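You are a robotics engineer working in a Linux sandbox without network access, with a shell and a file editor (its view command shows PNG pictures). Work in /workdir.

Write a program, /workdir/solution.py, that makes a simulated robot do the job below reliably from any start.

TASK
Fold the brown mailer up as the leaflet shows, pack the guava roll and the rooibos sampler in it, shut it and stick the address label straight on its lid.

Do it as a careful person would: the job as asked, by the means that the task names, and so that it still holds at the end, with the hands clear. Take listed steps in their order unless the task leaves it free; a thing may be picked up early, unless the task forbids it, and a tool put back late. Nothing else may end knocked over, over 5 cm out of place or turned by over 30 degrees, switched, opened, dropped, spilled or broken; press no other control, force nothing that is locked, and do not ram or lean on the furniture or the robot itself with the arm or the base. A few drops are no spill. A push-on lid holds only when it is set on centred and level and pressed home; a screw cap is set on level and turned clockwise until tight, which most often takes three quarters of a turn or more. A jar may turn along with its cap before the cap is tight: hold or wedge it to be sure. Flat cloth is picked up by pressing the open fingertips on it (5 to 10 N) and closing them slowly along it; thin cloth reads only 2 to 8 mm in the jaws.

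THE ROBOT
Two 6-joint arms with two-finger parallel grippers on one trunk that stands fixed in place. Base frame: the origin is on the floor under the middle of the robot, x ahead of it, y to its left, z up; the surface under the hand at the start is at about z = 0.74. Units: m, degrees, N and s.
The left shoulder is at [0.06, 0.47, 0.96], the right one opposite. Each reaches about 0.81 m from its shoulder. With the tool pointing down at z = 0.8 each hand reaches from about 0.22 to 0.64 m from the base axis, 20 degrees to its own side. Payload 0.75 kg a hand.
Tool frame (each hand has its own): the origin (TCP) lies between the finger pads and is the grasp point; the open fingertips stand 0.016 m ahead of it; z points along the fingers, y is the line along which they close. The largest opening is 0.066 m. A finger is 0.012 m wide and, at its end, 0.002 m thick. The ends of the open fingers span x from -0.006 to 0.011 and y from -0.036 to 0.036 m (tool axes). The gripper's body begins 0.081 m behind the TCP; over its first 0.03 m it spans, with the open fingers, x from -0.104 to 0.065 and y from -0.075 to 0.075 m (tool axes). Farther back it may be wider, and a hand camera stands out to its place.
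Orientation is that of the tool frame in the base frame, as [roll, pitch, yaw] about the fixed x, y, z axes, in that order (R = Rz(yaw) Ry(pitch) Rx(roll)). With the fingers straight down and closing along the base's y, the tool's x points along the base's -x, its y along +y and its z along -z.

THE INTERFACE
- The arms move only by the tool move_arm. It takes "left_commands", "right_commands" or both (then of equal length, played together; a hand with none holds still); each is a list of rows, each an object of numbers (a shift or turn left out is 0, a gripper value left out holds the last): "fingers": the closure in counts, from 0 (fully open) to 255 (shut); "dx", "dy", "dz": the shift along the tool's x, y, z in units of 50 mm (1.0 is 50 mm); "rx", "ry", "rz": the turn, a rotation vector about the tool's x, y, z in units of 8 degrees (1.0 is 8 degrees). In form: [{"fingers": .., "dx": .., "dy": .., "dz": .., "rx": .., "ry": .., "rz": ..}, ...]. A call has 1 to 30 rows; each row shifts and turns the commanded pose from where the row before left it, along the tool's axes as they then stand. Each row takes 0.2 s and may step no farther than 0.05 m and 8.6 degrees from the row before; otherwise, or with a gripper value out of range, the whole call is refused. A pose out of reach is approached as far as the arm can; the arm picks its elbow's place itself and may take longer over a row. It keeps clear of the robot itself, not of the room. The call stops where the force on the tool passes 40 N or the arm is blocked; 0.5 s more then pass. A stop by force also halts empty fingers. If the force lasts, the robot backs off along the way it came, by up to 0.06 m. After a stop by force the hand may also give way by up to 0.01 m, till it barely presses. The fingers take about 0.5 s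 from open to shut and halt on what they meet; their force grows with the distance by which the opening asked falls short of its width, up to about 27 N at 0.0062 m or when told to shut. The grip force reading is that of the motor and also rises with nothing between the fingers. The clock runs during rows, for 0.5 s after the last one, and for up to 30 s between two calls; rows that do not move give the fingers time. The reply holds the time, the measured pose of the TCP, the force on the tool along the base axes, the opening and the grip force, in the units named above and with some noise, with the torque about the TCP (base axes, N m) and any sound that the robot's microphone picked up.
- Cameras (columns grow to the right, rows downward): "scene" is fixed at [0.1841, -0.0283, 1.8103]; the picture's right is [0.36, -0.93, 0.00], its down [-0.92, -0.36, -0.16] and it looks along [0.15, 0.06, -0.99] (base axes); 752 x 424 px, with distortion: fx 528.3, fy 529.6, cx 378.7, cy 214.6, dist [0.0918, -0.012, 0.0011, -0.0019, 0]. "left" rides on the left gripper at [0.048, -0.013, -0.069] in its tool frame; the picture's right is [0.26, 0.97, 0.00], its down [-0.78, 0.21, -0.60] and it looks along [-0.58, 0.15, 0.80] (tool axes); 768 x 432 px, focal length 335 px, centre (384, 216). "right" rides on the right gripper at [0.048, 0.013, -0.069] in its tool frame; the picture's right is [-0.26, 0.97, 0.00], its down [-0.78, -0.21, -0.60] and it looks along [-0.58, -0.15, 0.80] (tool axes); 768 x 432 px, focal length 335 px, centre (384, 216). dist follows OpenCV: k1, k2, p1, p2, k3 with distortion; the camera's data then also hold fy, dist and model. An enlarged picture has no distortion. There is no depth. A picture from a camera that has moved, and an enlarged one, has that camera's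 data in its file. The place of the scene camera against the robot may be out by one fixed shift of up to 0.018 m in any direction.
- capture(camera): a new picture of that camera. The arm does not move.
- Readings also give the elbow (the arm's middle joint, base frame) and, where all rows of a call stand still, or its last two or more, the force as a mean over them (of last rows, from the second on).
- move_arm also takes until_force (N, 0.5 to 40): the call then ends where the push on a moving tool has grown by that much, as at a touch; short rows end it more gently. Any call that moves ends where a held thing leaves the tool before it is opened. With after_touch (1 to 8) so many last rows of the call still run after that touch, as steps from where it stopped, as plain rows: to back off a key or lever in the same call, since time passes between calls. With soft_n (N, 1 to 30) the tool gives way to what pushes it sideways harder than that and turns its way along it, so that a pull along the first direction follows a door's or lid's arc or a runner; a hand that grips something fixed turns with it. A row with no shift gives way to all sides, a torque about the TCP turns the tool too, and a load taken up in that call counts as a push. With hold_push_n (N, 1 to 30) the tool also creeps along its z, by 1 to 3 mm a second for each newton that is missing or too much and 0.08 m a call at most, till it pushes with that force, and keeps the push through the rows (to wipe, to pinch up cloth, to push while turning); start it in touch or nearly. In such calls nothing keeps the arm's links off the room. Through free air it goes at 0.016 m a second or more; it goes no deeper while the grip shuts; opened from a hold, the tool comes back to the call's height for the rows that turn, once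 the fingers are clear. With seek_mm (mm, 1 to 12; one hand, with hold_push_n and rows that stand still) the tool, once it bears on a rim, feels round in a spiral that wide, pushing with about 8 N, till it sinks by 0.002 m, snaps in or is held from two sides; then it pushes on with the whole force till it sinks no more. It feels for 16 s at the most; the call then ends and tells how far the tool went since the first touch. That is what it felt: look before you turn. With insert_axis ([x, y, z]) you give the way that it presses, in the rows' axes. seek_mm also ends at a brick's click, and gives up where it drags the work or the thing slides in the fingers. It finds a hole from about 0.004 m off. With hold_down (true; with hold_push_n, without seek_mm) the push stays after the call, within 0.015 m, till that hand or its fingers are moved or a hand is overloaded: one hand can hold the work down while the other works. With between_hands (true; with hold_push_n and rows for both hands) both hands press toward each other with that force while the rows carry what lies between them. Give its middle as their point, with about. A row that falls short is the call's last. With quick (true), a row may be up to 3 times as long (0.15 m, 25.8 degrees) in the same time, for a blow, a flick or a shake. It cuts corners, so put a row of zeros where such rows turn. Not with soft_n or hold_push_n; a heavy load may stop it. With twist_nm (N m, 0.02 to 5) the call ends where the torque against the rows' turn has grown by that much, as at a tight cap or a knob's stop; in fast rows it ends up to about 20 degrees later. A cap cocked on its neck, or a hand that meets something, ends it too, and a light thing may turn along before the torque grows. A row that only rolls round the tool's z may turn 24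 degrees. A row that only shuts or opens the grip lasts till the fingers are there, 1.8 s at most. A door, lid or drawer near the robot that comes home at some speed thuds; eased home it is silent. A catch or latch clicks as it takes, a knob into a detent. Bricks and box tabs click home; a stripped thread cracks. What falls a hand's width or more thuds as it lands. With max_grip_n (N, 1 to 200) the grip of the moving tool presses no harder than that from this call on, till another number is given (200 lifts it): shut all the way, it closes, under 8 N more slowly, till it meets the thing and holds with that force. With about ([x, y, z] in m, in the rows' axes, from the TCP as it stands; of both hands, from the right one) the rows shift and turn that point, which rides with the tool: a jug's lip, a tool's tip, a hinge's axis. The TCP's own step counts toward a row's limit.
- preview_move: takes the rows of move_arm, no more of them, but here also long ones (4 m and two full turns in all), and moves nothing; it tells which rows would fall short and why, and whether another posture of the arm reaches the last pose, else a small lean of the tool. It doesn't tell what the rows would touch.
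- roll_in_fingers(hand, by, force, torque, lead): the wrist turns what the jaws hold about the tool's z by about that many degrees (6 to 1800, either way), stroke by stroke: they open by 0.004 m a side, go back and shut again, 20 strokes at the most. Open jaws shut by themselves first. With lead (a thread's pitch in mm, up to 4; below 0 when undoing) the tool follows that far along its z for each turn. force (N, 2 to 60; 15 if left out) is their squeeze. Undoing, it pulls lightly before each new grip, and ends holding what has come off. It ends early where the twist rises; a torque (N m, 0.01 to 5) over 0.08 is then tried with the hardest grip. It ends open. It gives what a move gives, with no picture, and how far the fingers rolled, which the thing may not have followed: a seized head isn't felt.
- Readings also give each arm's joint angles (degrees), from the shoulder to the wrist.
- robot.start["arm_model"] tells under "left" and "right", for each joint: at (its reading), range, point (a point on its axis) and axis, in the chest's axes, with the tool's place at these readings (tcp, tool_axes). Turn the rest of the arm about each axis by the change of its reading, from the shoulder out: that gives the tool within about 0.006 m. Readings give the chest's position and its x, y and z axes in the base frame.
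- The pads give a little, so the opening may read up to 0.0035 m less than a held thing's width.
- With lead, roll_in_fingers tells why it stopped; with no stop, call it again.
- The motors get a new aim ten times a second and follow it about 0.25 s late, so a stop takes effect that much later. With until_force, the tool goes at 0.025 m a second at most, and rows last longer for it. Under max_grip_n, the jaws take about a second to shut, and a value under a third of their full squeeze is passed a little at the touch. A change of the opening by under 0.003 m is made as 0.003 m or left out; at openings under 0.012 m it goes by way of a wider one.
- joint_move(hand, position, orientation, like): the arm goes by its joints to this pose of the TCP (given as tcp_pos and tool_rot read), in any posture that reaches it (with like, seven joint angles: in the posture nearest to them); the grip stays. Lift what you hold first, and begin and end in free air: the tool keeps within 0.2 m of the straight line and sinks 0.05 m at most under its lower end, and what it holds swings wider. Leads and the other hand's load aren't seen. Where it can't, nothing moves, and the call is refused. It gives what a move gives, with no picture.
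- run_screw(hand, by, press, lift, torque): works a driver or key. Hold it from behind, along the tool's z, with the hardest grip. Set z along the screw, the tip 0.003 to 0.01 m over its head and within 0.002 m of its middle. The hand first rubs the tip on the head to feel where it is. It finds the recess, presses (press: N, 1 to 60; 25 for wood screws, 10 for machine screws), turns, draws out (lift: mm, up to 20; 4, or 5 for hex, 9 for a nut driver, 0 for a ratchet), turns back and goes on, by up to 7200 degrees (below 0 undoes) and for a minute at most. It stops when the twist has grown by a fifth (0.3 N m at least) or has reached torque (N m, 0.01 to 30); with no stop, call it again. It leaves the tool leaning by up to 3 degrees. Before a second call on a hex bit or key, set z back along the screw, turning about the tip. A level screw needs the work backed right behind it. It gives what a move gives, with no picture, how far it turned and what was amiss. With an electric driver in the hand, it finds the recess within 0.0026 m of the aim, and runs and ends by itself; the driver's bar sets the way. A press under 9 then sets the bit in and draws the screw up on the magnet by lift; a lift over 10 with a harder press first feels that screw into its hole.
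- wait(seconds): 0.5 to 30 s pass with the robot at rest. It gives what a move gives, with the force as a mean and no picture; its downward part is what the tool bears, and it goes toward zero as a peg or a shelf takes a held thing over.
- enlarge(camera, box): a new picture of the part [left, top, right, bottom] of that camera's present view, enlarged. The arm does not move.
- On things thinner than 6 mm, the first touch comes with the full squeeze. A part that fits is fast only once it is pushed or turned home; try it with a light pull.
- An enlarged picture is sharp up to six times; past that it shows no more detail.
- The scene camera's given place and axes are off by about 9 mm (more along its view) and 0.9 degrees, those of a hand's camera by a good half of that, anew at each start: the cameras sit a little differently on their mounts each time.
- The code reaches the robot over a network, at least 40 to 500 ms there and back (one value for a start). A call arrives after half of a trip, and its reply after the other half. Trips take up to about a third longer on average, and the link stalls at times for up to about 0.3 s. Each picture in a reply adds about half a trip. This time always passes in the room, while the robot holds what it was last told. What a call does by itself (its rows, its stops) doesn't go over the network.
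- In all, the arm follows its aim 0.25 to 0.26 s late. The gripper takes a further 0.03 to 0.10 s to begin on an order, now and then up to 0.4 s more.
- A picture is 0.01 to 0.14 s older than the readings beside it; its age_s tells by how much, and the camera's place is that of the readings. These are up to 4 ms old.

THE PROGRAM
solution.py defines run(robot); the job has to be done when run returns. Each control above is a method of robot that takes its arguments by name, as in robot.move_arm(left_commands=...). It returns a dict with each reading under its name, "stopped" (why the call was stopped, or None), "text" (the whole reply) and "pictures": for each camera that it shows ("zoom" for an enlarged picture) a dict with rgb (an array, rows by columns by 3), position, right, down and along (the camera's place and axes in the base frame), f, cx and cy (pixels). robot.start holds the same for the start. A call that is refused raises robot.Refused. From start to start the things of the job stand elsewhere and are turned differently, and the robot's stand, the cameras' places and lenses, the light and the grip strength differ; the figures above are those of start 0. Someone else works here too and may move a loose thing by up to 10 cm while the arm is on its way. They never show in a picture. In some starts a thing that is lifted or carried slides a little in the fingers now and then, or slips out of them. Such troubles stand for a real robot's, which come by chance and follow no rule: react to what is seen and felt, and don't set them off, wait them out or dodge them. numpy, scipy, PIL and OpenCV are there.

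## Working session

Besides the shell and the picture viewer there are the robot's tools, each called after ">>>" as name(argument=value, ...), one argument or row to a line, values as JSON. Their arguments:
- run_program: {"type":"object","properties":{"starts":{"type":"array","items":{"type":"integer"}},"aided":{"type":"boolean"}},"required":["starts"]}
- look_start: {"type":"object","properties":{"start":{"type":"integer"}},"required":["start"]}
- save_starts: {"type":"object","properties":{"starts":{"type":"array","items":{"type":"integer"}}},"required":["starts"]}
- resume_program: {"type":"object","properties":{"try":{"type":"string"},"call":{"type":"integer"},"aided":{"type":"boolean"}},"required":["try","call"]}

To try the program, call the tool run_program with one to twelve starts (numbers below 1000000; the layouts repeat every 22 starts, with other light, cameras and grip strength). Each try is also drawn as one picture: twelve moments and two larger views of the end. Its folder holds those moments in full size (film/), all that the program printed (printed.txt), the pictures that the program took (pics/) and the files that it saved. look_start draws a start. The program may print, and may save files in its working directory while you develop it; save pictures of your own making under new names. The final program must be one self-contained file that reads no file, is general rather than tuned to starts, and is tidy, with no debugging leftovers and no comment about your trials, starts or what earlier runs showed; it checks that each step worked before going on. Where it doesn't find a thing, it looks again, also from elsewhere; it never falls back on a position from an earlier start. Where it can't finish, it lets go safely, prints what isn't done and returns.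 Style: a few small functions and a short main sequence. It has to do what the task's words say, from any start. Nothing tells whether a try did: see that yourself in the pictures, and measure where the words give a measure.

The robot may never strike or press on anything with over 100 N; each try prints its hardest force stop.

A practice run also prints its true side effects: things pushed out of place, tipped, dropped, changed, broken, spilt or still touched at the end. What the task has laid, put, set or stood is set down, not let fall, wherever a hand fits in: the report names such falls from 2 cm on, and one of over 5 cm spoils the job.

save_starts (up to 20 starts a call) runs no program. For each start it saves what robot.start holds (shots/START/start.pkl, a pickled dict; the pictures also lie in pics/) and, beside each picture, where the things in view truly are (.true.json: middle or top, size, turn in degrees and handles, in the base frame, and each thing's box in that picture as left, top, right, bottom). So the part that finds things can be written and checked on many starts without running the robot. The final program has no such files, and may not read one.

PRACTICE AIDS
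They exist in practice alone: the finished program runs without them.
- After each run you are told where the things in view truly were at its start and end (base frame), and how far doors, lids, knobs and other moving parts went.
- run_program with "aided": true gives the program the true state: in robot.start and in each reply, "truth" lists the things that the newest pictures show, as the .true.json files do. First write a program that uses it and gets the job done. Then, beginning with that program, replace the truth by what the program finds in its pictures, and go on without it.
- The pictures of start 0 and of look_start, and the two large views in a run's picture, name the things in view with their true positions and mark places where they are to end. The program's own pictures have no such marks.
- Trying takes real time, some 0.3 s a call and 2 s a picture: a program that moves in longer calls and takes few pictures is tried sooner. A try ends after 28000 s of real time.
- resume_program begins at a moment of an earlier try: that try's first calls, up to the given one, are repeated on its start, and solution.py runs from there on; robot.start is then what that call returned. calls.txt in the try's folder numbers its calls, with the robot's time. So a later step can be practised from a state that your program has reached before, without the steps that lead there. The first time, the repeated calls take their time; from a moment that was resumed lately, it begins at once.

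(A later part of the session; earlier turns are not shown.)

```bash
cd /workdir && ls && wc -l src/*.py && diff -r src old/src_099; cat src/f_bench.py
```

```text
__pycache__
an1.py
an2.py
build.py
cal21.pkl
calib1.py
calib2.py
calib3.py
check.py
ck
d.sh
dev.py
dev2.py
devh.py
dry.py
dry2.py
ed.py
exp_lab.py
exp_lid.py
exp_wing.py
lab.py
model.py
mont.py
old
ops.py
opt.py
pics
plot.py
runs
shots
sol.py
solution.py
solution_backup.py
src
start0
stub.py
summ.py
tr.sh
v
  149 src/a_geometry.py
  208 src/b_arms.py
   60 src/c_mailer.py
  229 src/d_seeing.py
   58 src/e_calibration.py
  238 src/f_bench.py
  396 src/g_folding.py
  283 src/h_packing.py
  124 src/i_label.py
   50 src/z_main.py
 1795 total
diff -r src/d_seeing.py old/src_099/d_seeing.py
197c197
<     """The level pose, within span of `around` and turned by one of turns, that suits the views best.
---
>     """The pose on the table, within span of `around` and turned by one of turns, that suits the views best.
199c199
<     The span is in x and y, or in z too. Each part of the thing is given as its looks and its solids.
---
>     Each part of the thing is given as its looks and its solids.
201c201
<     shifts = np.stack(np.meshgrid(*(np.arange(-s, s + 1, step) for s in (*span, 0)[:3])), -1).reshape(-1, 1, 3)
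---
>     shifts = np.stack(np.meshgrid(*(np.arange(-s, s + 1, step) for s in span), 0), -1).reshape(-1, 1, 3)
diff -r src/e_calibration.py old/src_099/e_calibration.py
26c26
<     at = search([view], [(dark_looks, FINGERS)], np.eye(4), (16, 16, 30), [0], 1.2)
---
>     at = search([view], [(dark_looks, FINGERS)], np.eye(4), (16, 16), [0], 1.5)
# ---------------------------------------------------------------- the bench

def inward(side, azimuth, tilt):
    """Level jaws leaning in from one side of the mailer; a positive azimuth points toward its back."""
    return level_jaws(90 + side * (90 - azimuth), tilt)


def stance(side, u, v, w, azimuth, tilt, roll):
    return tip_at((side * u, v, w), inward(side, azimuth, tilt) @ spin(Z * side * roll))


AHEAD = flat_pose(330, 0, -90)
PARKED = (500, -60, 270, 70, 0, 0)
STANDBY = (255, -20, 160, 10, 10, 0)
LOOKOUTS = [(400, -90, 270, 55, 0, 0), (480, 20, 250, 0, 0, 0), (300, -60, 230, 100, 0, 0), (200, -20, 230, 30, 0, 0)]
FIRST_SURVEY = [(150, 40, 190, 0, 0, 0), (30, -40, 120, 0, 15, -90), (30, 60, 110, 2, 35, 90),
                (110, 80, 175, 0, 72, 180), (170, -10, 100, 20, 10, 0)]
SECOND_SURVEY = [(170, 120, 110, -15, 20, 0), (90, 130, 130, 0, 0, 68), (110, 120, 170, 0, 68, 170),
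                 (50, 10, 140, 60, 35, 180), (60, 30, 90, 10, 10, -80), (200, 40, 70, 5, 25, 0)]


def table_half(side):
    return AHEAD @ pose((side * 260, 80, 0))


def clearance(points, at, room):
    """How far the points stay out of some rectangles (u, u, v, v) round a mailer at that pose."""
    u, v, _ = carry(inverse(at), points).T
    return min(np.max([u0 - u, u - u1, v0 - v, v - v1], 0).min() for u0, u1, v0, v1 in room)


class Thing:
    """A loose thing: the hand on whose side it lies, its parts (looks, solids) and the turns it may have."""

    def __init__(self, name, side, parts, turns):
        self.name, self.side, self.parts, self.turns = name, side, parts, turns
        self.size = np.ptp(self.rim(np.eye(4)), 0)[:2]

    def rim(self, at):
        """Points round its footprint."""
        T, outline, _ = self.parts[-1][1][0]
        points = np.linspace(outline, np.roll(outline, 1, 0), 8).reshape(-1, 2)
        return carry(at @ T, np.c_[points, np.zeros(len(points))])


class Bench(Rig):
    """The arms and what is known of the things before them. Poses are in the mailer's frame unless one is given."""

    def __init__(self, robot):
        super().__init__(robot)
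        self.cameras = {name: View(shot, np.ones(3, np.float32)) for name, shot in robot.start["pictures"].items()}
        self.scene = self.cameras["scene"]
        for side, arm in self.arms.items():
            arm.mount = arm.told_mount = inverse(self.read_pose(side)) @ self.cameras[arm.name].pose
        self.box = AHEAD
        self.angles = {}
        self.places = {}
        self.sightings, self.blanks = [], []
        self.feeder_leeway = 50

    def go(self, ways, frame=None, **options):
        ways = {side: way if isinstance(way, list) else [way] for side, way in ways.items()}
        self.move({side: [self.in_world(end, frame) for end in way] for side, way in ways.items()}, **options)

    def guide(self, ways, frame=None, despite=Slip, **options):
        """Like go, but takes the way up again after a stop, as when jaws astride something lose touch with it."""
        for ends in zip(*ways.values()):
            for _ in range(3):
                with suppress(despite):
                    self.go(dict(zip(ways, ends)), frame, **options)
                    break

    def fly(self, ends, frame=None):
        self.swing({side: self.in_world(end, frame) for side, end in ends.items()})

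    def in_world(self, end, frame):
        return moved(self.box if frame is None else frame, end)

    def press(self, side, point, R, force, gap=0):
        """Sets the fingertips gently on a point and leaves them pressing there; returns the push that this takes."""
        at, push = tip_at(point + Z, R), 0 * Z
        self.go({side: [(pose(11 * Z - 35 * R[:, 2]) @ at, gap), pose(8 * Z) @ at]})
        self.settle(side, 3)
        self.go({side: at}, stride=3)
        for _ in range(5):
            lacking = force - self.read(side, "wrist_force")[2]
            if abs(lacking) < 3 and push.any():
                break
            push = push - Z * min(lacking, 12)
            self.go({side: at}, push=push)
        return push

    def rub_up(self, side, before, beyond, rising, inward):
        """Slides a finger pad along the table into a flap's edge and, pushing on, lifts that edge by friction."""
        self.go({side: pose(10 * Z) @ before}, rest=1)
        self.settle(side)
        self.go({side: pose(-2 * Z) @ before}, stride=4)
        self.go({side: pose(-2 * Z) @ beyond}, stride=6)
        off = carry(inverse(self.box) @ self.where(side), TIP) - carry(rising[0], TIP)
        self.go({side: [pose(off * (X + Y)) @ T for T in rising[1:]]}, stride=5, push=8 * self.box[:3, :3] @ inward)

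    def land(self, side, T):
        """Lowers a hand slowly to this pose in the world."""
        self.move({side: [pose(19 * Z) @ T]}, stride=20, rest=1)
        self.settle(side)
        self.move({side: [T]}, stride=5)

    def lift(self, side, height):
        self.move({side: [pose(Z * height) @ self.arms[side].goal]})

    def expect_grip(self, side, least, most, what):
        if not least < self.opening(side) < most:
            raise Trouble(f"the fingers do not have {what}")

    def stand_by(self, *sides):
        self.fly({side: (stance(side, *STANDBY), OPEN) for side in sides}, flat_pose(*self.box[:2, 3], -90))

    def let_go(self, side):
        """Eases off, frees whatever the hand holds and draws it back along its fingers, the farther the flatter."""
        arm, opening = self.arms[side], self.opening(side)
        holding = arm.gap < opening - 1
        self.move({side: [(arm.goal, max(arm.gap, opening - 6))]})
        if holding:
            self.jaws(side, min(OPEN, opening + 25), max_grip_n=200)
        if carry(arm.goal, TIP)[2] < 150:
            self.move({side: [arm.goal @ pose(-(130 + 55 * arm.goal[2, 2]) * Z)]}, stride=15)
        self.stand_by(side)

    def hand_view(self, side):
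        arm = self.arms[side]
        view = View(self.robot.capture(camera=arm.name)["pictures"][arm.name], self.cameras[arm.name].gain)
        view.pose = self.where(side) @ arm.mount
        return view

    def scene_view(self, at, length, width):
        """The scene camera's picture of so much of the table round `at`."""
        corners = self.scene.project(carry(at, vec(length, width, 200) / 2 * list(product((-1, 1), (-1, 1), (0, 1)))))
        size = vec(*self.scene.rgb.shape[1::-1])
        low = np.clip(corners.min(0), 0, size - 60)
        box = [int(edge) for edge in (*low, *np.clip(corners.max(0), low + 60, size))]
        view = View(self.robot.enlarge(camera="scene", box=box)["pictures"]["zoom"], self.scene.gain)
        view.pose = self.scene.pose
        return view

    def spot_blank(self):
        view = self.scene_view(AHEAD @ pose(95 * Y), 720, 560)
        balance([view])
        at = search([view], [(card_looks, BLANK)], AHEAD, (150, 250), range(-70, 71, 4), 10)
        at, seen = refine([view], card_looks, BLANK, at)
        if seen < 0.15:
            raise Trouble("the mailer is not to be seen")
        return view, at

    def survey(self, stances):
        """Calibrates arms and cameras on the flat blank, by looking at it from several sides."""
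        self.fly({side: (stance(side, *PARKED), OPEN) for side in SIDES}, AHEAD)
        _, self.box = self.spot_blank()
        shots = []
        for side in SIDES:
            for numbers in stances:
                self.fly({side: stance(side, *numbers)}, pose(Y * self.box[1, 3] / 3) @ AHEAD)
                shots.append((side, self.hand_view(side), self.arms[side].solve(self.read_pose(side))))
            balance([view for s, view, _ in shots if s == side])
            self.fly({side: stance(side, *PARKED)}, AHEAD)
        view, at = self.spot_blank()
        if apart(at, self.box) > 5:
            raise Trouble("the mailer has been moved")
        self.calibrate(shots)
        self.scene.pose = self.box @ sight_camera([view], card_looks, BLANK, at, (15, 0.8))[0]

    def calibrate(self, shots):
        self.blanks.append(self.box)
        for rough in (True, True, False):
            fresh = []
            for side, view, q in shots:
                view.pose, guesses = self.arms[side].true_pose(q) @ self.arms[side].mount, [self.blanks[-1]]
                if rough and not self.sightings:
                    guesses.append(search([view], [(card_looks, BLANK)], guesses[0], (70, 70), range(-12, 13, 3), 7))
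                reaches = (14, 10, 6, 4, 2) if rough else (5, 3, 2, 1.5)
                *sighting, seen = max((sight_blank(view, near, reaches=reaches) for near in guesses), key=itemgetter(2))
                if seen > (0.42 if rough else 0.15):
                    fresh.append((side, q, len(self.blanks) - 1, *sighting))
            self.blanks, misfits = adjust(self.arms, self.sightings + fresh, self.blanks)
            for side, arm in self.arms.items():
                arm.tip_rays = sight_fingers([view for s, view, _ in shots if s == side], arm.mount)
                arm.goal = self.where(side)
        if np.sum(misfits[len(self.sightings):] < 5) < len(shots) - 2:
            raise Trouble("the cameras do not agree on the mailer")
        self.sightings += fresh
        self.box = self.blanks[-1]

    def look(self, states=()):
        """Updates the mailer's pose and the angles of its creases; states are ways in which some of them may stand."""
        views = [self.hand_view(side) for side in SIDES] + [self.scene_view(self.box @ pose(50 * Y), 560, 460)]
        fits = []
        for span, turns in ((0, [0]), (24, range(-6, 7, 3)), (140, range(-40, 41, 4))):
            near = search(views, [(card_looks, mailer_solids(self.angles))], self.box, (span, span), turns, 6)
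            box, angles, seen = fit_mailer(views, near, self.angles, states)
            as_expected = apart(box, self.box) < 8
            fits.append((seen + 0.2 * as_expected, box, angles))
            if seen > 0.8 and (span or as_expected):
                break
        belief, box, angles = max(fits, key=itemgetter(0))
        if belief < 0.55:
            raise Trouble("the mailer is not to be made out")
        self.box, self.angles = box, angles

    def spot(self, thing, around, span, *more_views, least=0.45):
        """Tells whether the thing is seen within span of that pose, and notes its place if so."""
        views = [self.hand_view(thing.side), *more_views]
        at, seen = refine(views, *thing.parts[0], search(views, thing.parts, around, span, thing.turns, 6))
        if seen > least:
            self.places[thing] = at
        return seen > least

    def expect_unmoved(self, thing):
        before = self.places[thing]
        if not self.spot(thing, before, (30, 30)) or np.linalg.norm(self.places[thing][:3, 3] - before[:3, 3]) > 12:
            raise Trouble(f"the {thing.name} has been moved")

    def find(self, thing):
        """Looks for a thing all over its hand's side of the table, from one place after another."""
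        half = table_half(thing.side)
        for numbers in LOOKOUTS:
            self.fly({thing.side: (stance(thing.side, *numbers), OPEN)}, AHEAD)
            if self.spot(thing, half, (230, 350), self.scene_view(half, 760, 540)):
                return self.places[thing]
        raise Trouble(f"the {thing.name} is not to be seen")

    def clear_place(self, x, least, most, room):
        """A place for the mailer, at x and a y between the limits, where nothing lies in the room that it needs."""
        rims = np.vstack([thing.rim(at) for thing, at in self.places.items()])

        def merit(y):
            return min(clearance(rims, flat_pose(x, y, -90), room), 20) - abs(y - (least + most) / 2) / 20

        return flat_pose(x, max(range(least, most + 1, 5), key=merit), -90)
```

```bash
cd /workdir && cat src/i_label.py src/z_main.py
```

```text
# ---------------------------------------------------------------- the label

LABEL = Thing("address label", RIGHT, [(white_looks, block(60, 82, 75, 75.2)),
                                       (dark_looks, placed(pose(42 * Y), block(120, 118, 0, 75)))], range(-48, 49, 6))
DABBING = inward(LEFT, -10, 35)
LAID_LABEL = Thing("address label", LEFT, [(pale_looks, block(60, 82, 60.5, 60.7))], range(-32, 33, 4))


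def label_plane(v, height, pitch=26):
    return pose((0, v, height), spin(-X * pitch))


def label_grip(v, height, gap, pitch=72, off=(0, 0, 0)):
    """Fingers pitched down toward the label's front end, the nearer one's tip at v; off is the label's slip in them."""
    fingers = tip_at((0, 0, 0), tool_axes(Y, X), gap, -Z)
    return label_plane(v, height, pitch) @ inverse(flat_pose(*off)) @ fingers, gap


def hanging_label(at, droop):
    """A label that is held by its front end, as strips each of which droops a little more."""
    strips = []
    for _ in range(4):
        strips += placed(at @ pose(-10.25 * Y), block(60, 20.5, 0, 0.2))
        at = at @ pose(R=spin(-X * droop)) @ pose(20.5 * Y)
    return strips


def push_feeder_back(b):
    """Pushes the label's feeder a little farther off where the arm has no room between it and the robot."""
    at = b.places[LABEL]
    from_shoulder = np.linalg.norm((carry(at, -110 * Y) - b.arms[RIGHT].shoulder)[:2])
    by = min(max(BODY_FRONT + 50 - carry(at, -41 * Y)[0], 133 - from_shoulder), b.feeder_leeway)
    if by > 13:
        beside = at @ pose(-46 * X)
        b.fly({RIGHT: moved(pose(40 * X), label_grip(-25, 135, OPEN))}, beside)
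        b.go({RIGHT: [label_grip(-25, height, OPEN, 75) for height in (95, 75)]}, beside, stride=10, rest=1)
        b.settle(RIGHT)
        b.feeder_leeway -= by
        push = [(-25, 62), (-17, 62), (-12, 65), (-7, 66), (by - 10, 66)]
        b.go({RIGHT: [label_grip(v, height, OPEN, 75) for v, height in push]}, beside, stride=2)
        b.go({RIGHT: [label_grip(by - 25, height, OPEN, 75) for height in (66, 135)]}, beside, stride=10)
        b.find(LABEL)


def peel_label(b):
    """Turns up the end of the label that overhangs its feeder, pinches it and peels the label off."""
    push_feeder_back(b)
    b.fly({RIGHT: moved(pose(40 * X), label_grip(-45, 135, OPEN))}, b.places[LABEL])
    b.expect_unmoved(LABEL)
    at = b.places[LABEL]
    b.go({RIGHT: [label_grip(-48, 95, OPEN), label_grip(-48, 75, OPEN)]}, at, stride=10, rest=1)
    b.settle(RIGHT)
    turn_up = [(-48, 60, OPEN), (-40, 60, OPEN), (-33, 75, OPEN), (-29, 80, OPEN), (-27, 78, 13)]
    b.guide({RIGHT: [label_grip(*numbers) for numbers in turn_up]}, at, Stop, stride=1.8)
    b.jaws(RIGHT, 0)
    b.guide({RIGHT: [label_grip(-18, 112, 0), label_grip(5, 160, 0)]}, at, Stop, stride=5)


def take_label(b):
    """Peels the label off; where it has already left its feeder, it clings to a finger and is pinched again."""
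    try:
        b.find(LABEL)
    except Trouble:
        b.jaws(RIGHT, 0)
        b.fly({RIGHT: label_grip(5, 160, 0)}, b.places[LABEL])
    else:
        peel_label(b)


def label_slip(b):
    """Holds the label over the lid and sees how it sits in the fingers: its shift and its turn."""
    b.go({RIGHT: label_grip(-20, 135, 0, 26)}, stride=15, rest=1)
    b.settle(RIGHT)
    for place in ((110, 25, 190), (135, 60, 170), (140, -20, 200)):
        b.fly({LEFT: stance(LEFT, *place, 0, 0, 0)})
        b.go({RIGHT: label_grip(-20, 125, 0, 26)}, stride=5, rest=2)
        held = b.where(RIGHT) @ inverse(label_grip(0, 0, 0, 0)[0])
        x, _, seen = fit([b.hand_view(LEFT), b.scene_view(b.box, 260, 200)], pale_looks,
                         lambda x: hanging_label(held @ flat_pose(*x[:3]), 5 + x[3]), (8, 8, 8, 4), 3)
        if seen > 0.5:
            return x[:3]
    raise Trouble("the fingers do not have the label")


def dab(b, places):
    """Presses the label onto the lid at these places along it, and stays on the last."""
    for v in places:
        b.go({LEFT: [pose(10 * Z) @ inverse(b.box) @ b.arms[LEFT].goal, (tip_at((0, v, 70), DABBING), 0)]}, stride=15)
        b.go({LEFT: tip_at((0, v, 60), DABBING)}, stride=3, push=-5 * Z)


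def lay_label(b):
    """Lays the label's far end on the lid and dabs it down before the fingers let go of the near end."""
    take_label(b)
    off = label_slip(b)
    b.go({RIGHT: [label_grip(v, height, 0, 26, off) for v, height in ((-16, 92), (-19, 78), (-21, 66))]}, stride=3)
    b.places[LAID_LABEL] = b.box
    b.fly({LEFT: (tip_at((-40, 30, 110), DABBING), 0)})
    dab(b, (34, 23, 12))
    b.go({RIGHT: label_grip(-21, 66, 16, 26, off)}, rest=1)
    b.guide({RIGHT: [label_grip(-45, 70, 16, 26, off), label_grip(-62, 85, 16, 26, off)]}, stride=3)
    b.lift(RIGHT, 70)
    b.stand_by(RIGHT)
    b.look()


def stick_label(b):
    """Lays the label on the lid and dabs it down while the other hand keeps the lid shut."""
    b.look()
    if apart(b.box, square_place(b)) > 28:
        drag(b, square_place(b), {s: vec(s * 70, 0, 61) for s in SIDES}, 40)
        b.look()
    if LAID_LABEL not in b.places:
        lay_label(b)
    press_lid(b)
    dab(b, (2, -8, -18, -27, -36))
    b.let_go(LEFT)
    leave_lid(b)
    seat_lid(b)
    del b.places[LAID_LABEL]
    if not b.spot(LAID_LABEL, b.box, (42, 30), b.scene_view(b.box, 260, 200), least=0.35):
        raise Trouble("the label is not on the lid")
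    if abs(yaw_of(inverse(b.box) @ b.places[LAID_LABEL])) > 6:
        raise Trouble("the label is askew")
# ---------------------------------------------------------------- the job

def make_room(b):
    """Finds the loose things, and lays a pack aside where it is in the way of the folding."""
    b.find(LABEL)
    for thing in (GUAVA, ROOIBOS):
        if folding_clearance(thing, b.find(thing)) < 3:
            lay_aside(b, thing)


STEPS = [
    ("find the mailer", Bench.survey, FIRST_SURVEY),
    ("find the other things and make room", make_room),
    ("lay the mailer square", square_up),
    ("measure the mailer", Bench.survey, SECOND_SURVEY),
    ("raise the back wall", raise_back_wall),
    ("raise the front wall", raise_front_wall),
    ("fold the left side", fold_side, LEFT),
    ("make room on the right", shift, SIDE_STAGE[RIGHT]),
    ("fold the right side", fold_side, RIGHT),
    ("set the tray between the hands", shift, PACKING_STAGE),
    ("pack the guava roll", pack, GUAVA, 9, 3, 19),
    ("pack the rooibos sampler", pack, ROOIBOS, 16, 20, 23),
    ("fold the flap and the wings", fold_lid_edges),
    ("shut the lid", shut_lid),
    ("stick the label on", stick_label),
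]


def attempt(b, what, step, *details):
    """Tries a step up to five times, with the hands drawn clear after each failure."""
    for _ in range(5):
        try:
            step(b, *details)
            return True
        except (Trouble, b.robot.Refused) as trouble:
            print(f"Trying to {what}: {trouble}")
        for side in SIDES * 2:
            with suppress(Trouble, b.robot.Refused):
                b.let_go(side)
    return False


def run(robot):
    bench = Bench(robot)
    for done, step in enumerate(STEPS):
        if not attempt(bench, *step):
            print("Not done:", "; ".join(what for what, *_ in STEPS[done:]))
            return
    print("The mailer is folded, packed, shut and labelled.")
```

```bash
cd /workdir && cat src/d_seeing.py src/e_calibration.py; cat v/t_cal3.py v/t_cal2.py
```

```text
# ---------------------------------------------------------------- seeing
# A "looks" function scores colours: about 1 on the thing, -1 on what lies round it, 0 on what may hide it.

GREY = vec(158, 168, 163)  # the table's colour, once a camera is balanced


def ramp(value, low, high):
    return np.clip((value - low) / (high - low), 0, 1)


def brightness(r, g, b):
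    return (r + g + b) / 3


def card_looks(r, g, b):
    brown = ((r - b) / (r + g + b + 30) - 0.06) / 0.09
    pack = np.maximum(ramp(r - g - 1.8 * (g - b), 5, 20), ramp(g - r, -4, 4))
    return np.minimum(brown, 1.5) * np.where(brown > 0, ramp(r, 35, 55) * (1 - pack), ramp(g, 70, 100))


def pack_looks(hue, level):
    """Scores a pack by its hue, with the print on it filled in."""
    score = np.minimum(np.clip(hue, -1, 1.5), (level - 20) / 10)
    return cv2.morphologyEx(score, cv2.MORPH_CLOSE, cv2.getStructuringElement(cv2.MORPH_ELLIPSE, (15, 15)))


def green_looks(r, g, b):
    lead = np.minimum(g - (r + b) / 2, 2 * (g - np.maximum(r, b)))
    return pack_looks((lead / (g + 20) - 0.11) / 0.1, g)


def red_looks(r, g, b):
    return pack_looks(((r - g - np.abs(g - b)) / (r + 20) - 0.15) / 0.2, r - 10)


def pale_looks(r, g, b):
    pale = (0.125 - (r - b) / (r + g + b + 30)) / 0.08
    return pale * np.where(pale > 0, ramp(g, 70, 100), ramp(r, 35, 55))


def white_looks(r, g, b):
    return (np.minimum(r, b) - 115) / 70


def dark_looks(r, g, b):
    return (95 - (r + g) / 2) / 55


def table_looks(r, g, b):
    tint = np.maximum(np.abs(r / GREY[0] - g / GREY[1]), np.abs(b / GREY[2] - g / GREY[1])) * GREY[1] / (g + 1)
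    return ramp(0.07 - tint, 0, 0.03) * ramp(g, 70, 90)


def balance(views):
    """Sets the colour gain of the camera that took these views, by the grey table and the brown card in them."""
    pixels = np.vstack([view.rgb[::6, ::6].reshape(-1, 3) for view in views]) + 1
    pixels = pixels[pixels[:, 1] > 0.4 * np.percentile(pixels[:, 1], 90)]
    tints = np.log(pixels[:, ::2] / pixels[:, 1:2])

    def like(tint):
        return np.abs(tints - tint).max(1) < 0.035

    table = max(tints[::len(tints) // 150 + 1], key=lambda tint: like(tint).sum() * like(tint + (0.27, -0.3)).sum())
    views[0].gain[:] = GREY / np.median(pixels[like(table)], 0)


class View:
    """A picture without distortion, its camera's colour gain, and where that camera stood."""

    def __init__(self, picture, gain):
        self.gain = gain
        self.rgb = cv2.GaussianBlur(np.asarray(picture["rgb"], np.float32), (0, 0), 0.7)
        axes = np.stack([picture[name] for name in ("right", "down", "along")], 1)
        self.pose = pose(np.array(picture["position"]) * 1000 - TABLE, Rotation.from_matrix(axes).as_matrix())
        self.focal, self.centre = picture["f"], vec(picture["cx"], picture["cy"]) - 0.5
        self.scored = {}

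    def project(self, points):
        q = carry(inverse(self.pose), points)
        return self.centre + self.focal * q[..., :2] / np.maximum(q[..., 2:], 1)

    def scale(self, points):
        """Pixels to the millimetre at these points."""
        return self.focal / np.maximum(carry(inverse(self.pose), points)[..., 2], 30)

    def scores(self, looks):
        if looks not in self.scored:
            self.scored[looks] = looks(*cv2.split(self.rgb * self.gain))
        return self.scored[looks]

    def sample(self, looks, pixels, order=1):
        return map_coordinates(self.scores(looks), [pixels[..., 1], pixels[..., 0]], order=order)

    def faces(self, solids):
        return [self.project(carry(T, np.c_[outline, np.full(len(outline), w)]))
                for T, outline, thickness in solids for w in (0, thickness)]

    def cover(self, solids, looks):
        """The area that these solids cover and that looks like them, less that which does not, in mm2."""
        mask = np.zeros(self.rgb.shape[:2], np.uint8)
        for face in self.faces(solids):
            cv2.fillPoly(mask, [np.round(face).astype(np.int32)], 1)
        return np.sum(np.clip(self.scores(looks), -1, 1) * mask) / self.scale(solids[0][0][:3, 3]) ** 2


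def inside(points, polygon):
    a, b = polygon, np.roll(polygon, -1, 0)
    x, y = points[:, :1], points[:, 1:]
    crossing = a[:, 0] + (b[:, 0] - a[:, 0]) * (y - a[:, 1]) / (b[:, 1] - a[:, 1] + 1e-9)
    return np.sum(((a[:, 1] > y) != (b[:, 1] > y)) & (x < crossing), 1) % 2 == 1


class Contour:
    """Points along the silhouette of some solids in a view, with their outward normals in the picture."""

    def __init__(self, view, solids, spacing):
        rows = []
        for index, (T, outline, thickness) in enumerate(solids):
            eye = carry(inverse(T), view.pose[:3, 3])
            for a, b in zip(outline, np.roll(outline, -1, 0)):
                count, along = int(np.linalg.norm(b - a) / spacing + 0.3), unit(b - a)
                out = vec(along[1], -along[0])
                w = thickness * ((eye[2] > 0) != ((eye[:2] - a) @ out > 0))
                rows += [(index, *(a + (b - a) * (k + 0.5) / count), w, *along, 0, *out, 0) for k in range(count)]
        rows = np.array(rows)
        self.index, self.local = rows[:, 0].astype(int), rows[:, 1:4]
        pixels = view.project(self.points(solids))
        along, out = (view.project(self.points(solids, rows[:, k:k + 3])) - pixels for k in (4, 7))
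        normals = along[:, ::-1] * [1, -1] / (np.linalg.norm(along, axis=1, keepdims=True) + 1e-9)
        normals *= np.sign(np.sum(normals * out, 1, keepdims=True))
        margin = normals * np.maximum(2, view.scale(self.points(solids)))[:, None]
        faces = view.faces(solids)
        within, near, beyond = (np.any([inside(pixels + k * margin, f) for f in faces], 0) for k in (-1.5, 1, 3))
        keep = within & ~near & ~beyond
        self.index, self.local, self.normals = self.index[keep], self.local[keep], normals[keep]
        self.view, self.targets, self.found = view, None, None

    def points(self, solids, offset=0):
        poses = np.array([T for T, _, _ in solids])[self.index]
        return np.einsum("nij,nj->ni", poses[:, :3, :3], self.local + offset) + poses[:, :3, 3]

    def snap(self, solids, looks, reach):
        """Finds the picture's edge within reach of each point."""
        points = self.points(solids)
        pixels, reach = self.view.project(points), np.clip(reach * self.view.scale(points), 2.5, 45)[:, None]
        steps = np.arange(-48, 48.1, 0.5)
        profile = self.view.sample(looks, pixels[:, None] + steps[:, None] * self.normals[:, None])
        steps, fall = steps[6:-6], profile[:, 4:-8] - profile[:, 8:-4]
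        fitting = (profile[:, :-12] > 0.25) & (profile[:, 12:] < -0.25) & (np.abs(steps) <= reach)
        merit = fall * fitting * (1 - 0.4 * np.abs(steps) / reach)
        peak = np.maximum(fall, 1e-3) ** 2 * (np.abs(steps - steps[merit.argmax(1), None]) <= 2)
        self.targets = pixels + self.normals * (peak @ steps / peak.sum(1) + 0.4)[:, None]
        self.found = merit.max(1, initial=0) > 0.3
        self.slack = reach[:, 0] / 4
        self.hidden = np.abs(profile[:, 6:-6][:, np.abs(steps) == 4]).min(1, initial=1) < 0.25

    def misses(self, solids):
        return np.sum((self.view.project(self.points(solids)) - self.targets) * self.normals, 1)

    def share_seen(self, solids):
        """How much of the silhouette is seen in its place; up to half of it may be hidden."""
        seen = self.found & (np.abs(self.misses(solids)) < 3 * self.slack)
        return seen.sum() / max(np.sum(seen | ~self.hidden), len(seen) / 2, 1)


def fit(views, looks, model, doubt, spacing=5, reaches=(14, 10, 6, 4, 2.5, 2)):
    """Fits model(x), some solids, to their silhouettes; doubt tells how far each x may lie from zero.

    Returns x, its covariance and the largest share of a silhouette that was seen where the model puts it.
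    """
    x, probes = np.zeros(len(doubt)), 0.01 * np.eye(len(doubt))
    prior = np.diag(1 / np.square(vec(*doubt)))
    for reach in reaches:
        contours = [Contour(view, model(x), spacing) for view in views]
        for contour in contours:
            contour.snap(model(x), looks, reach)
        for _ in range(3):
            solids, nudged = model(x), [model(x + probe) for probe in probes]
            knowledge, pull = prior.copy(), prior @ x
            for contour in contours:
                misses = contour.misses(solids)
                slopes = np.array([contour.misses(other) - misses for other in nudged]) / 0.01
                weights = contour.found / (1 + (misses / contour.slack) ** 2) / contour.slack ** 2 / 4
                knowledge += (slopes * weights) @ slopes.T
                pull += slopes @ (weights * misses)
            x -= np.linalg.solve(knowledge, pull)
    return x, np.linalg.inv(knowledge), max(contour.share_seen(model(x)) for contour in contours)


def refine(views, looks, solids, at):
    """The exact pose of solids that stand about at `at`, and the share of their silhouette that is seen there."""
    x, _, seen = fit(views, looks, lambda x: placed(at @ flat_pose(*x), solids), (20, 20, 8))
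    return at @ flat_pose(*x), seen


def search(views, parts, around, span, turns, step):
    """The level pose, within span of `around` and turned by one of turns, that suits the views best.

    The span is in x and y, or in z too. Each part of the thing is given as its looks and its solids.
    """
    shifts = np.stack(np.meshgrid(*(np.arange(-s, s + 1, step) for s in (*span, 0)[:3])), -1).reshape(-1, 1, 3)
    best = -np.inf, around
    for turn in turns:
        turned = around @ flat_pose(0, 0, turn)
        merit = np.zeros(len(shifts))
        for view, (looks, solids) in product(views, parts):
            contour = Contour(view, placed(turned, solids), 2 * step)
            points = contour.points(placed(turned, solids))
            pixels, out = view.project(points + shifts), contour.normals * step * view.scale(points)[:, None]
            within, beyond = (np.clip(view.sample(looks, pixels + k * out, 0), -0.6, 0.6) for k in (-1, 1))
            merit += np.sum(within - beyond + 2 * np.maximum(np.minimum(within, -beyond), 0), 1)
        if merit.max() > best[0]:
            best = merit.max(), pose(shifts[merit.argmax(), 0]) @ turned
    return best[1]


def fit_mailer(views, near, angles, states):
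    """The mailer's pose, its creases' angles and the share of it that is seen, if it is about in one of the states."""
    def cover(state):
        solids = placed(near, mailer_solids({**angles, **state}))
        return sum(view.cover(solids, card_looks) for view in views)

    def model(x):
        return near @ flat_pose(*x[:3]), {name: angle + change for (name, angle), change in zip(angles.items(), x[3:])}

    angles = {**angles, **max(states, key=cover, default={})}
    x, _, seen = fit(views, card_looks, lambda x: placed(model(x)[0], mailer_solids(model(x)[1])),
                     [10, 10, 4] + [8] * len(angles))
    return *model(x), seen
# ---------------------------------------------------------------- calibration

BLANK = mailer_solids({})
FINGERS = [(pose((0, s * 32.5, 15.4), spin(X * (90 + s * lean))), vec((-5.6, -25), (14.7, -25), (9.5, 0), (-1, 0)), 0)
           for s in (-1, 1) for lean in (0, 20)]
ARM_DOUBT = np.r_[1, 0.8, 0.8, 3, 1.2, 2.2, [0.3] * 12, 3, 3, 2.5, 0.35, 0.35, 0.1, 4, 4, 5, 0.45, 0.45, 0.45]


def sight_camera(views, looks, solids, at, doubt, **options):
    """The pose of the camera of these views against solids seen near `at`, its covariance and the share seen."""
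    camera = views[0].pose
    x, covariance, seen = fit(views, looks, lambda x: placed(camera @ inverse(camera @ nudge(x)) @ at, solids),
                              np.repeat(doubt, 3), **options)
    return inverse(at) @ camera @ nudge(x), covariance, seen


def fingertip_rays(mount):
    tips = carry(inverse(mount), [TIP - Y * OPEN / 2, TIP + Y * OPEN / 2])
    return np.ravel(tips[:, :2] / tips[:, 2:])


def sight_fingers(views, mount):
    """The directions in which a hand's camera sees its own open fingertips."""
    view = copy(views[0])
    view.rgb, view.pose, view.scored = np.percentile([v.rgb for v in views], 65, axis=0), mount, {}
    at = search([view], [(dark_looks, FINGERS)], np.eye(4), (16, 16, 30), [0], 1.2)
    camera, _, _ = sight_camera([view], dark_looks, FINGERS, at, (15, 3), spacing=1, reaches=(4, 3, 2, 1, 0.5))
    return fingertip_rays(camera)


def sight_blank(view, near, **options):
    """A camera's pose against the flat blank, the matrix that whitens that pose's error, and the share seen."""
    camera, covariance, seen = sight_camera([view], card_looks, BLANK, near, (12, 4), **options)
    return camera, np.linalg.inv(np.linalg.cholesky(covariance + np.diag(np.repeat([0.25, 0.06], 3) ** 2))), seen


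def adjust(arms, sightings, blanks):
    """Sets the arms' errors so as to explain all sightings; returns the blank's poses and each sighting's misfit.

    A sighting is an arm's side, its joint readings, which of the blank's poses it saw, and what sight_blank gave.
    """
    doubt = np.r_[ARM_DOUBT, ARM_DOUBT, [30, 30, 3] * len(blanks)]

    def explain(x):
        for arm, own in zip(arms.values(), x[:60].reshape(2, 5, 6)):
            arm.joint_errors, arm.base, arm.mount = own[:3], nudge(own[3]), arm.told_mount @ nudge(own[4])
            arm.base = pose(arm.shoulder) @ arm.base @ pose(-arm.shoulder)
        places = [T @ flat_pose(*step) for T, step in zip(blanks, x[60:].reshape(-1, 3))]
        return places, [weight @ nudge_of(inverse(places[k] @ camera) @ arms[s].true_pose(q) @ arms[s].mount)
                        for s, q, k, camera, weight in sightings]

    def residuals(x):
        views = [r / (1 + r @ r / 20) ** 0.25 for r in explain(x)[1]]
        tips = [(fingertip_rays(arm.mount) - arm.tip_rays) / 0.002 for arm in arms.values() if arm.tip_rays is not None]
        return np.hstack(views + tips + [x / doubt])

    places, misfits = explain(least_squares(residuals, 0 * doubt, x_scale=doubt, ftol=1e-4, method="lm").x)
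    return places, vec(*map(np.linalg.norm, misfits))
from lk import *
import sol
run,s=sys.argv[1:3]; D=f'/workdir/runs/{run}_start{s}/'
f=next(f for f in sorted(glob.glob(D+'looks/*.pkl')) if pickle.load(open(f,'rb'))['kind']=='cal'); L=loadf(f)
k=max(int(x.split('/')[-1][:-4]) for x in glob.glob(D+'ck/*.pkl') if int(x.split('/')[-1][:-4])<L['n'])
d=pickle.load(open(D+f'ck/{k}.pkl','rb'))[0]; b=Bench.__new__(Bench); b.__dict__.update(d); b.where=lambda s:np.eye(4)
shots=[(side,v,q) for (side,q),v in zip(L['q'],L['views'])]
T,_=true_at(L,'brown mailer'); print('guess',nudge_of(inverse(T)@b.box))
_sb,_adj=sol.sight_blank,sol.adjust
def sb(view,near,**k): r=_sb(view,near,**k); print(f'{r[2]:.2f}',end=' '); return r
def adj(*a): r=_adj(*a); print('\n',r[1],nudge_of(inverse(T)@r[0][-1])[[0,1,5]],*[a.joint_errors[0] for a in b.arms.values()]); return r
sol.sight_blank,sol.adjust=sb,adj
try: b.calibrate(shots)
except Trouble as t: print(t)
cv2.imwrite('a.png',np.vstack([np.hstack([cv2.resize(draw(v,(placed(b.blanks[-1],BLANK),(0,0,255))),(384,216)) for _,v,_ in (shots+shots)[i:i+4]]) for i in (0,4,8)]))
from lk import *
import time
def replay(d,verbose=False):
    f=[f for f in sorted(glob.glob(d+'/looks/00[0-9]*.pkl')) if pickle.load(open(f,'rb'))['kind']=='cal'][0]
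    p=loadf(f); st=pickle.load(open(d+'/ck0.pkl','rb'))[0]
    b=Bench.__new__(Bench); b.__dict__.update(st); b.where=lambda s:np.eye(4)
    ck=max(int(x.split('/')[-1][:-4]) for x in glob.glob(d+'/ck/*.pkl') if int(x.split('/')[-1][:-4])<p['n'])
    b.box=pickle.load(open(f'{d}/ck/{ck}.pkl','rb'))[0]['box']
    log=[]; A=sol.adjust; S=sol.sight_camera; seen=[]
    def adj(*a):
        r=A(*a); log.append((r[1],np.array(seen[-10:]),[x.joint_errors[0].copy() for x in b.arms.values()])); return r
    def sc(v,l,*a,**k):
        r=S(v,l,*a,**k)
        if l is card_looks: seen.append(r[2])
        return r
    sol.adjust,sol.sight_camera=adj,sc; t=time.time(); ok=True
    import os; rg=np.random.default_rng(int(d[-3:])); dq={k:rg.normal(size=6)*ARM_DOUBT[:6]*float(os.environ.get('N',0)) for k in SIDES}
    try: b.calibrate([(k,v,q+dq[k]) for (k,q),v in zip(p['q'],p['views'])])
    except Trouble: ok=False
    sol.adjust,sol.sight_camera=A,S
    o=f'{d[-12:]} {ok} {time.time()-t:.0f}s'
    for m,s,e in log if verbose else log[-1:]: o+=f'  n={len(m)} max {m.max():.1f} minseen {s.min():.2f} firstpass {len(log[0][0])} q3 {e[0][3]:.1f} {e[1][3]:.1f}'+(f' {e[0]} {e[1]}' if verbose else '')
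    return o
if __name__=='__main__':
    from multiprocessing import Pool
    ds=[d for a in sys.argv[1:] for d in sorted(glob.glob('/workdir/runs/'+a+'*'))]
    for o in Pool(2).starmap(replay,[(d,len(ds)<3) for d in ds]): print(o)
```

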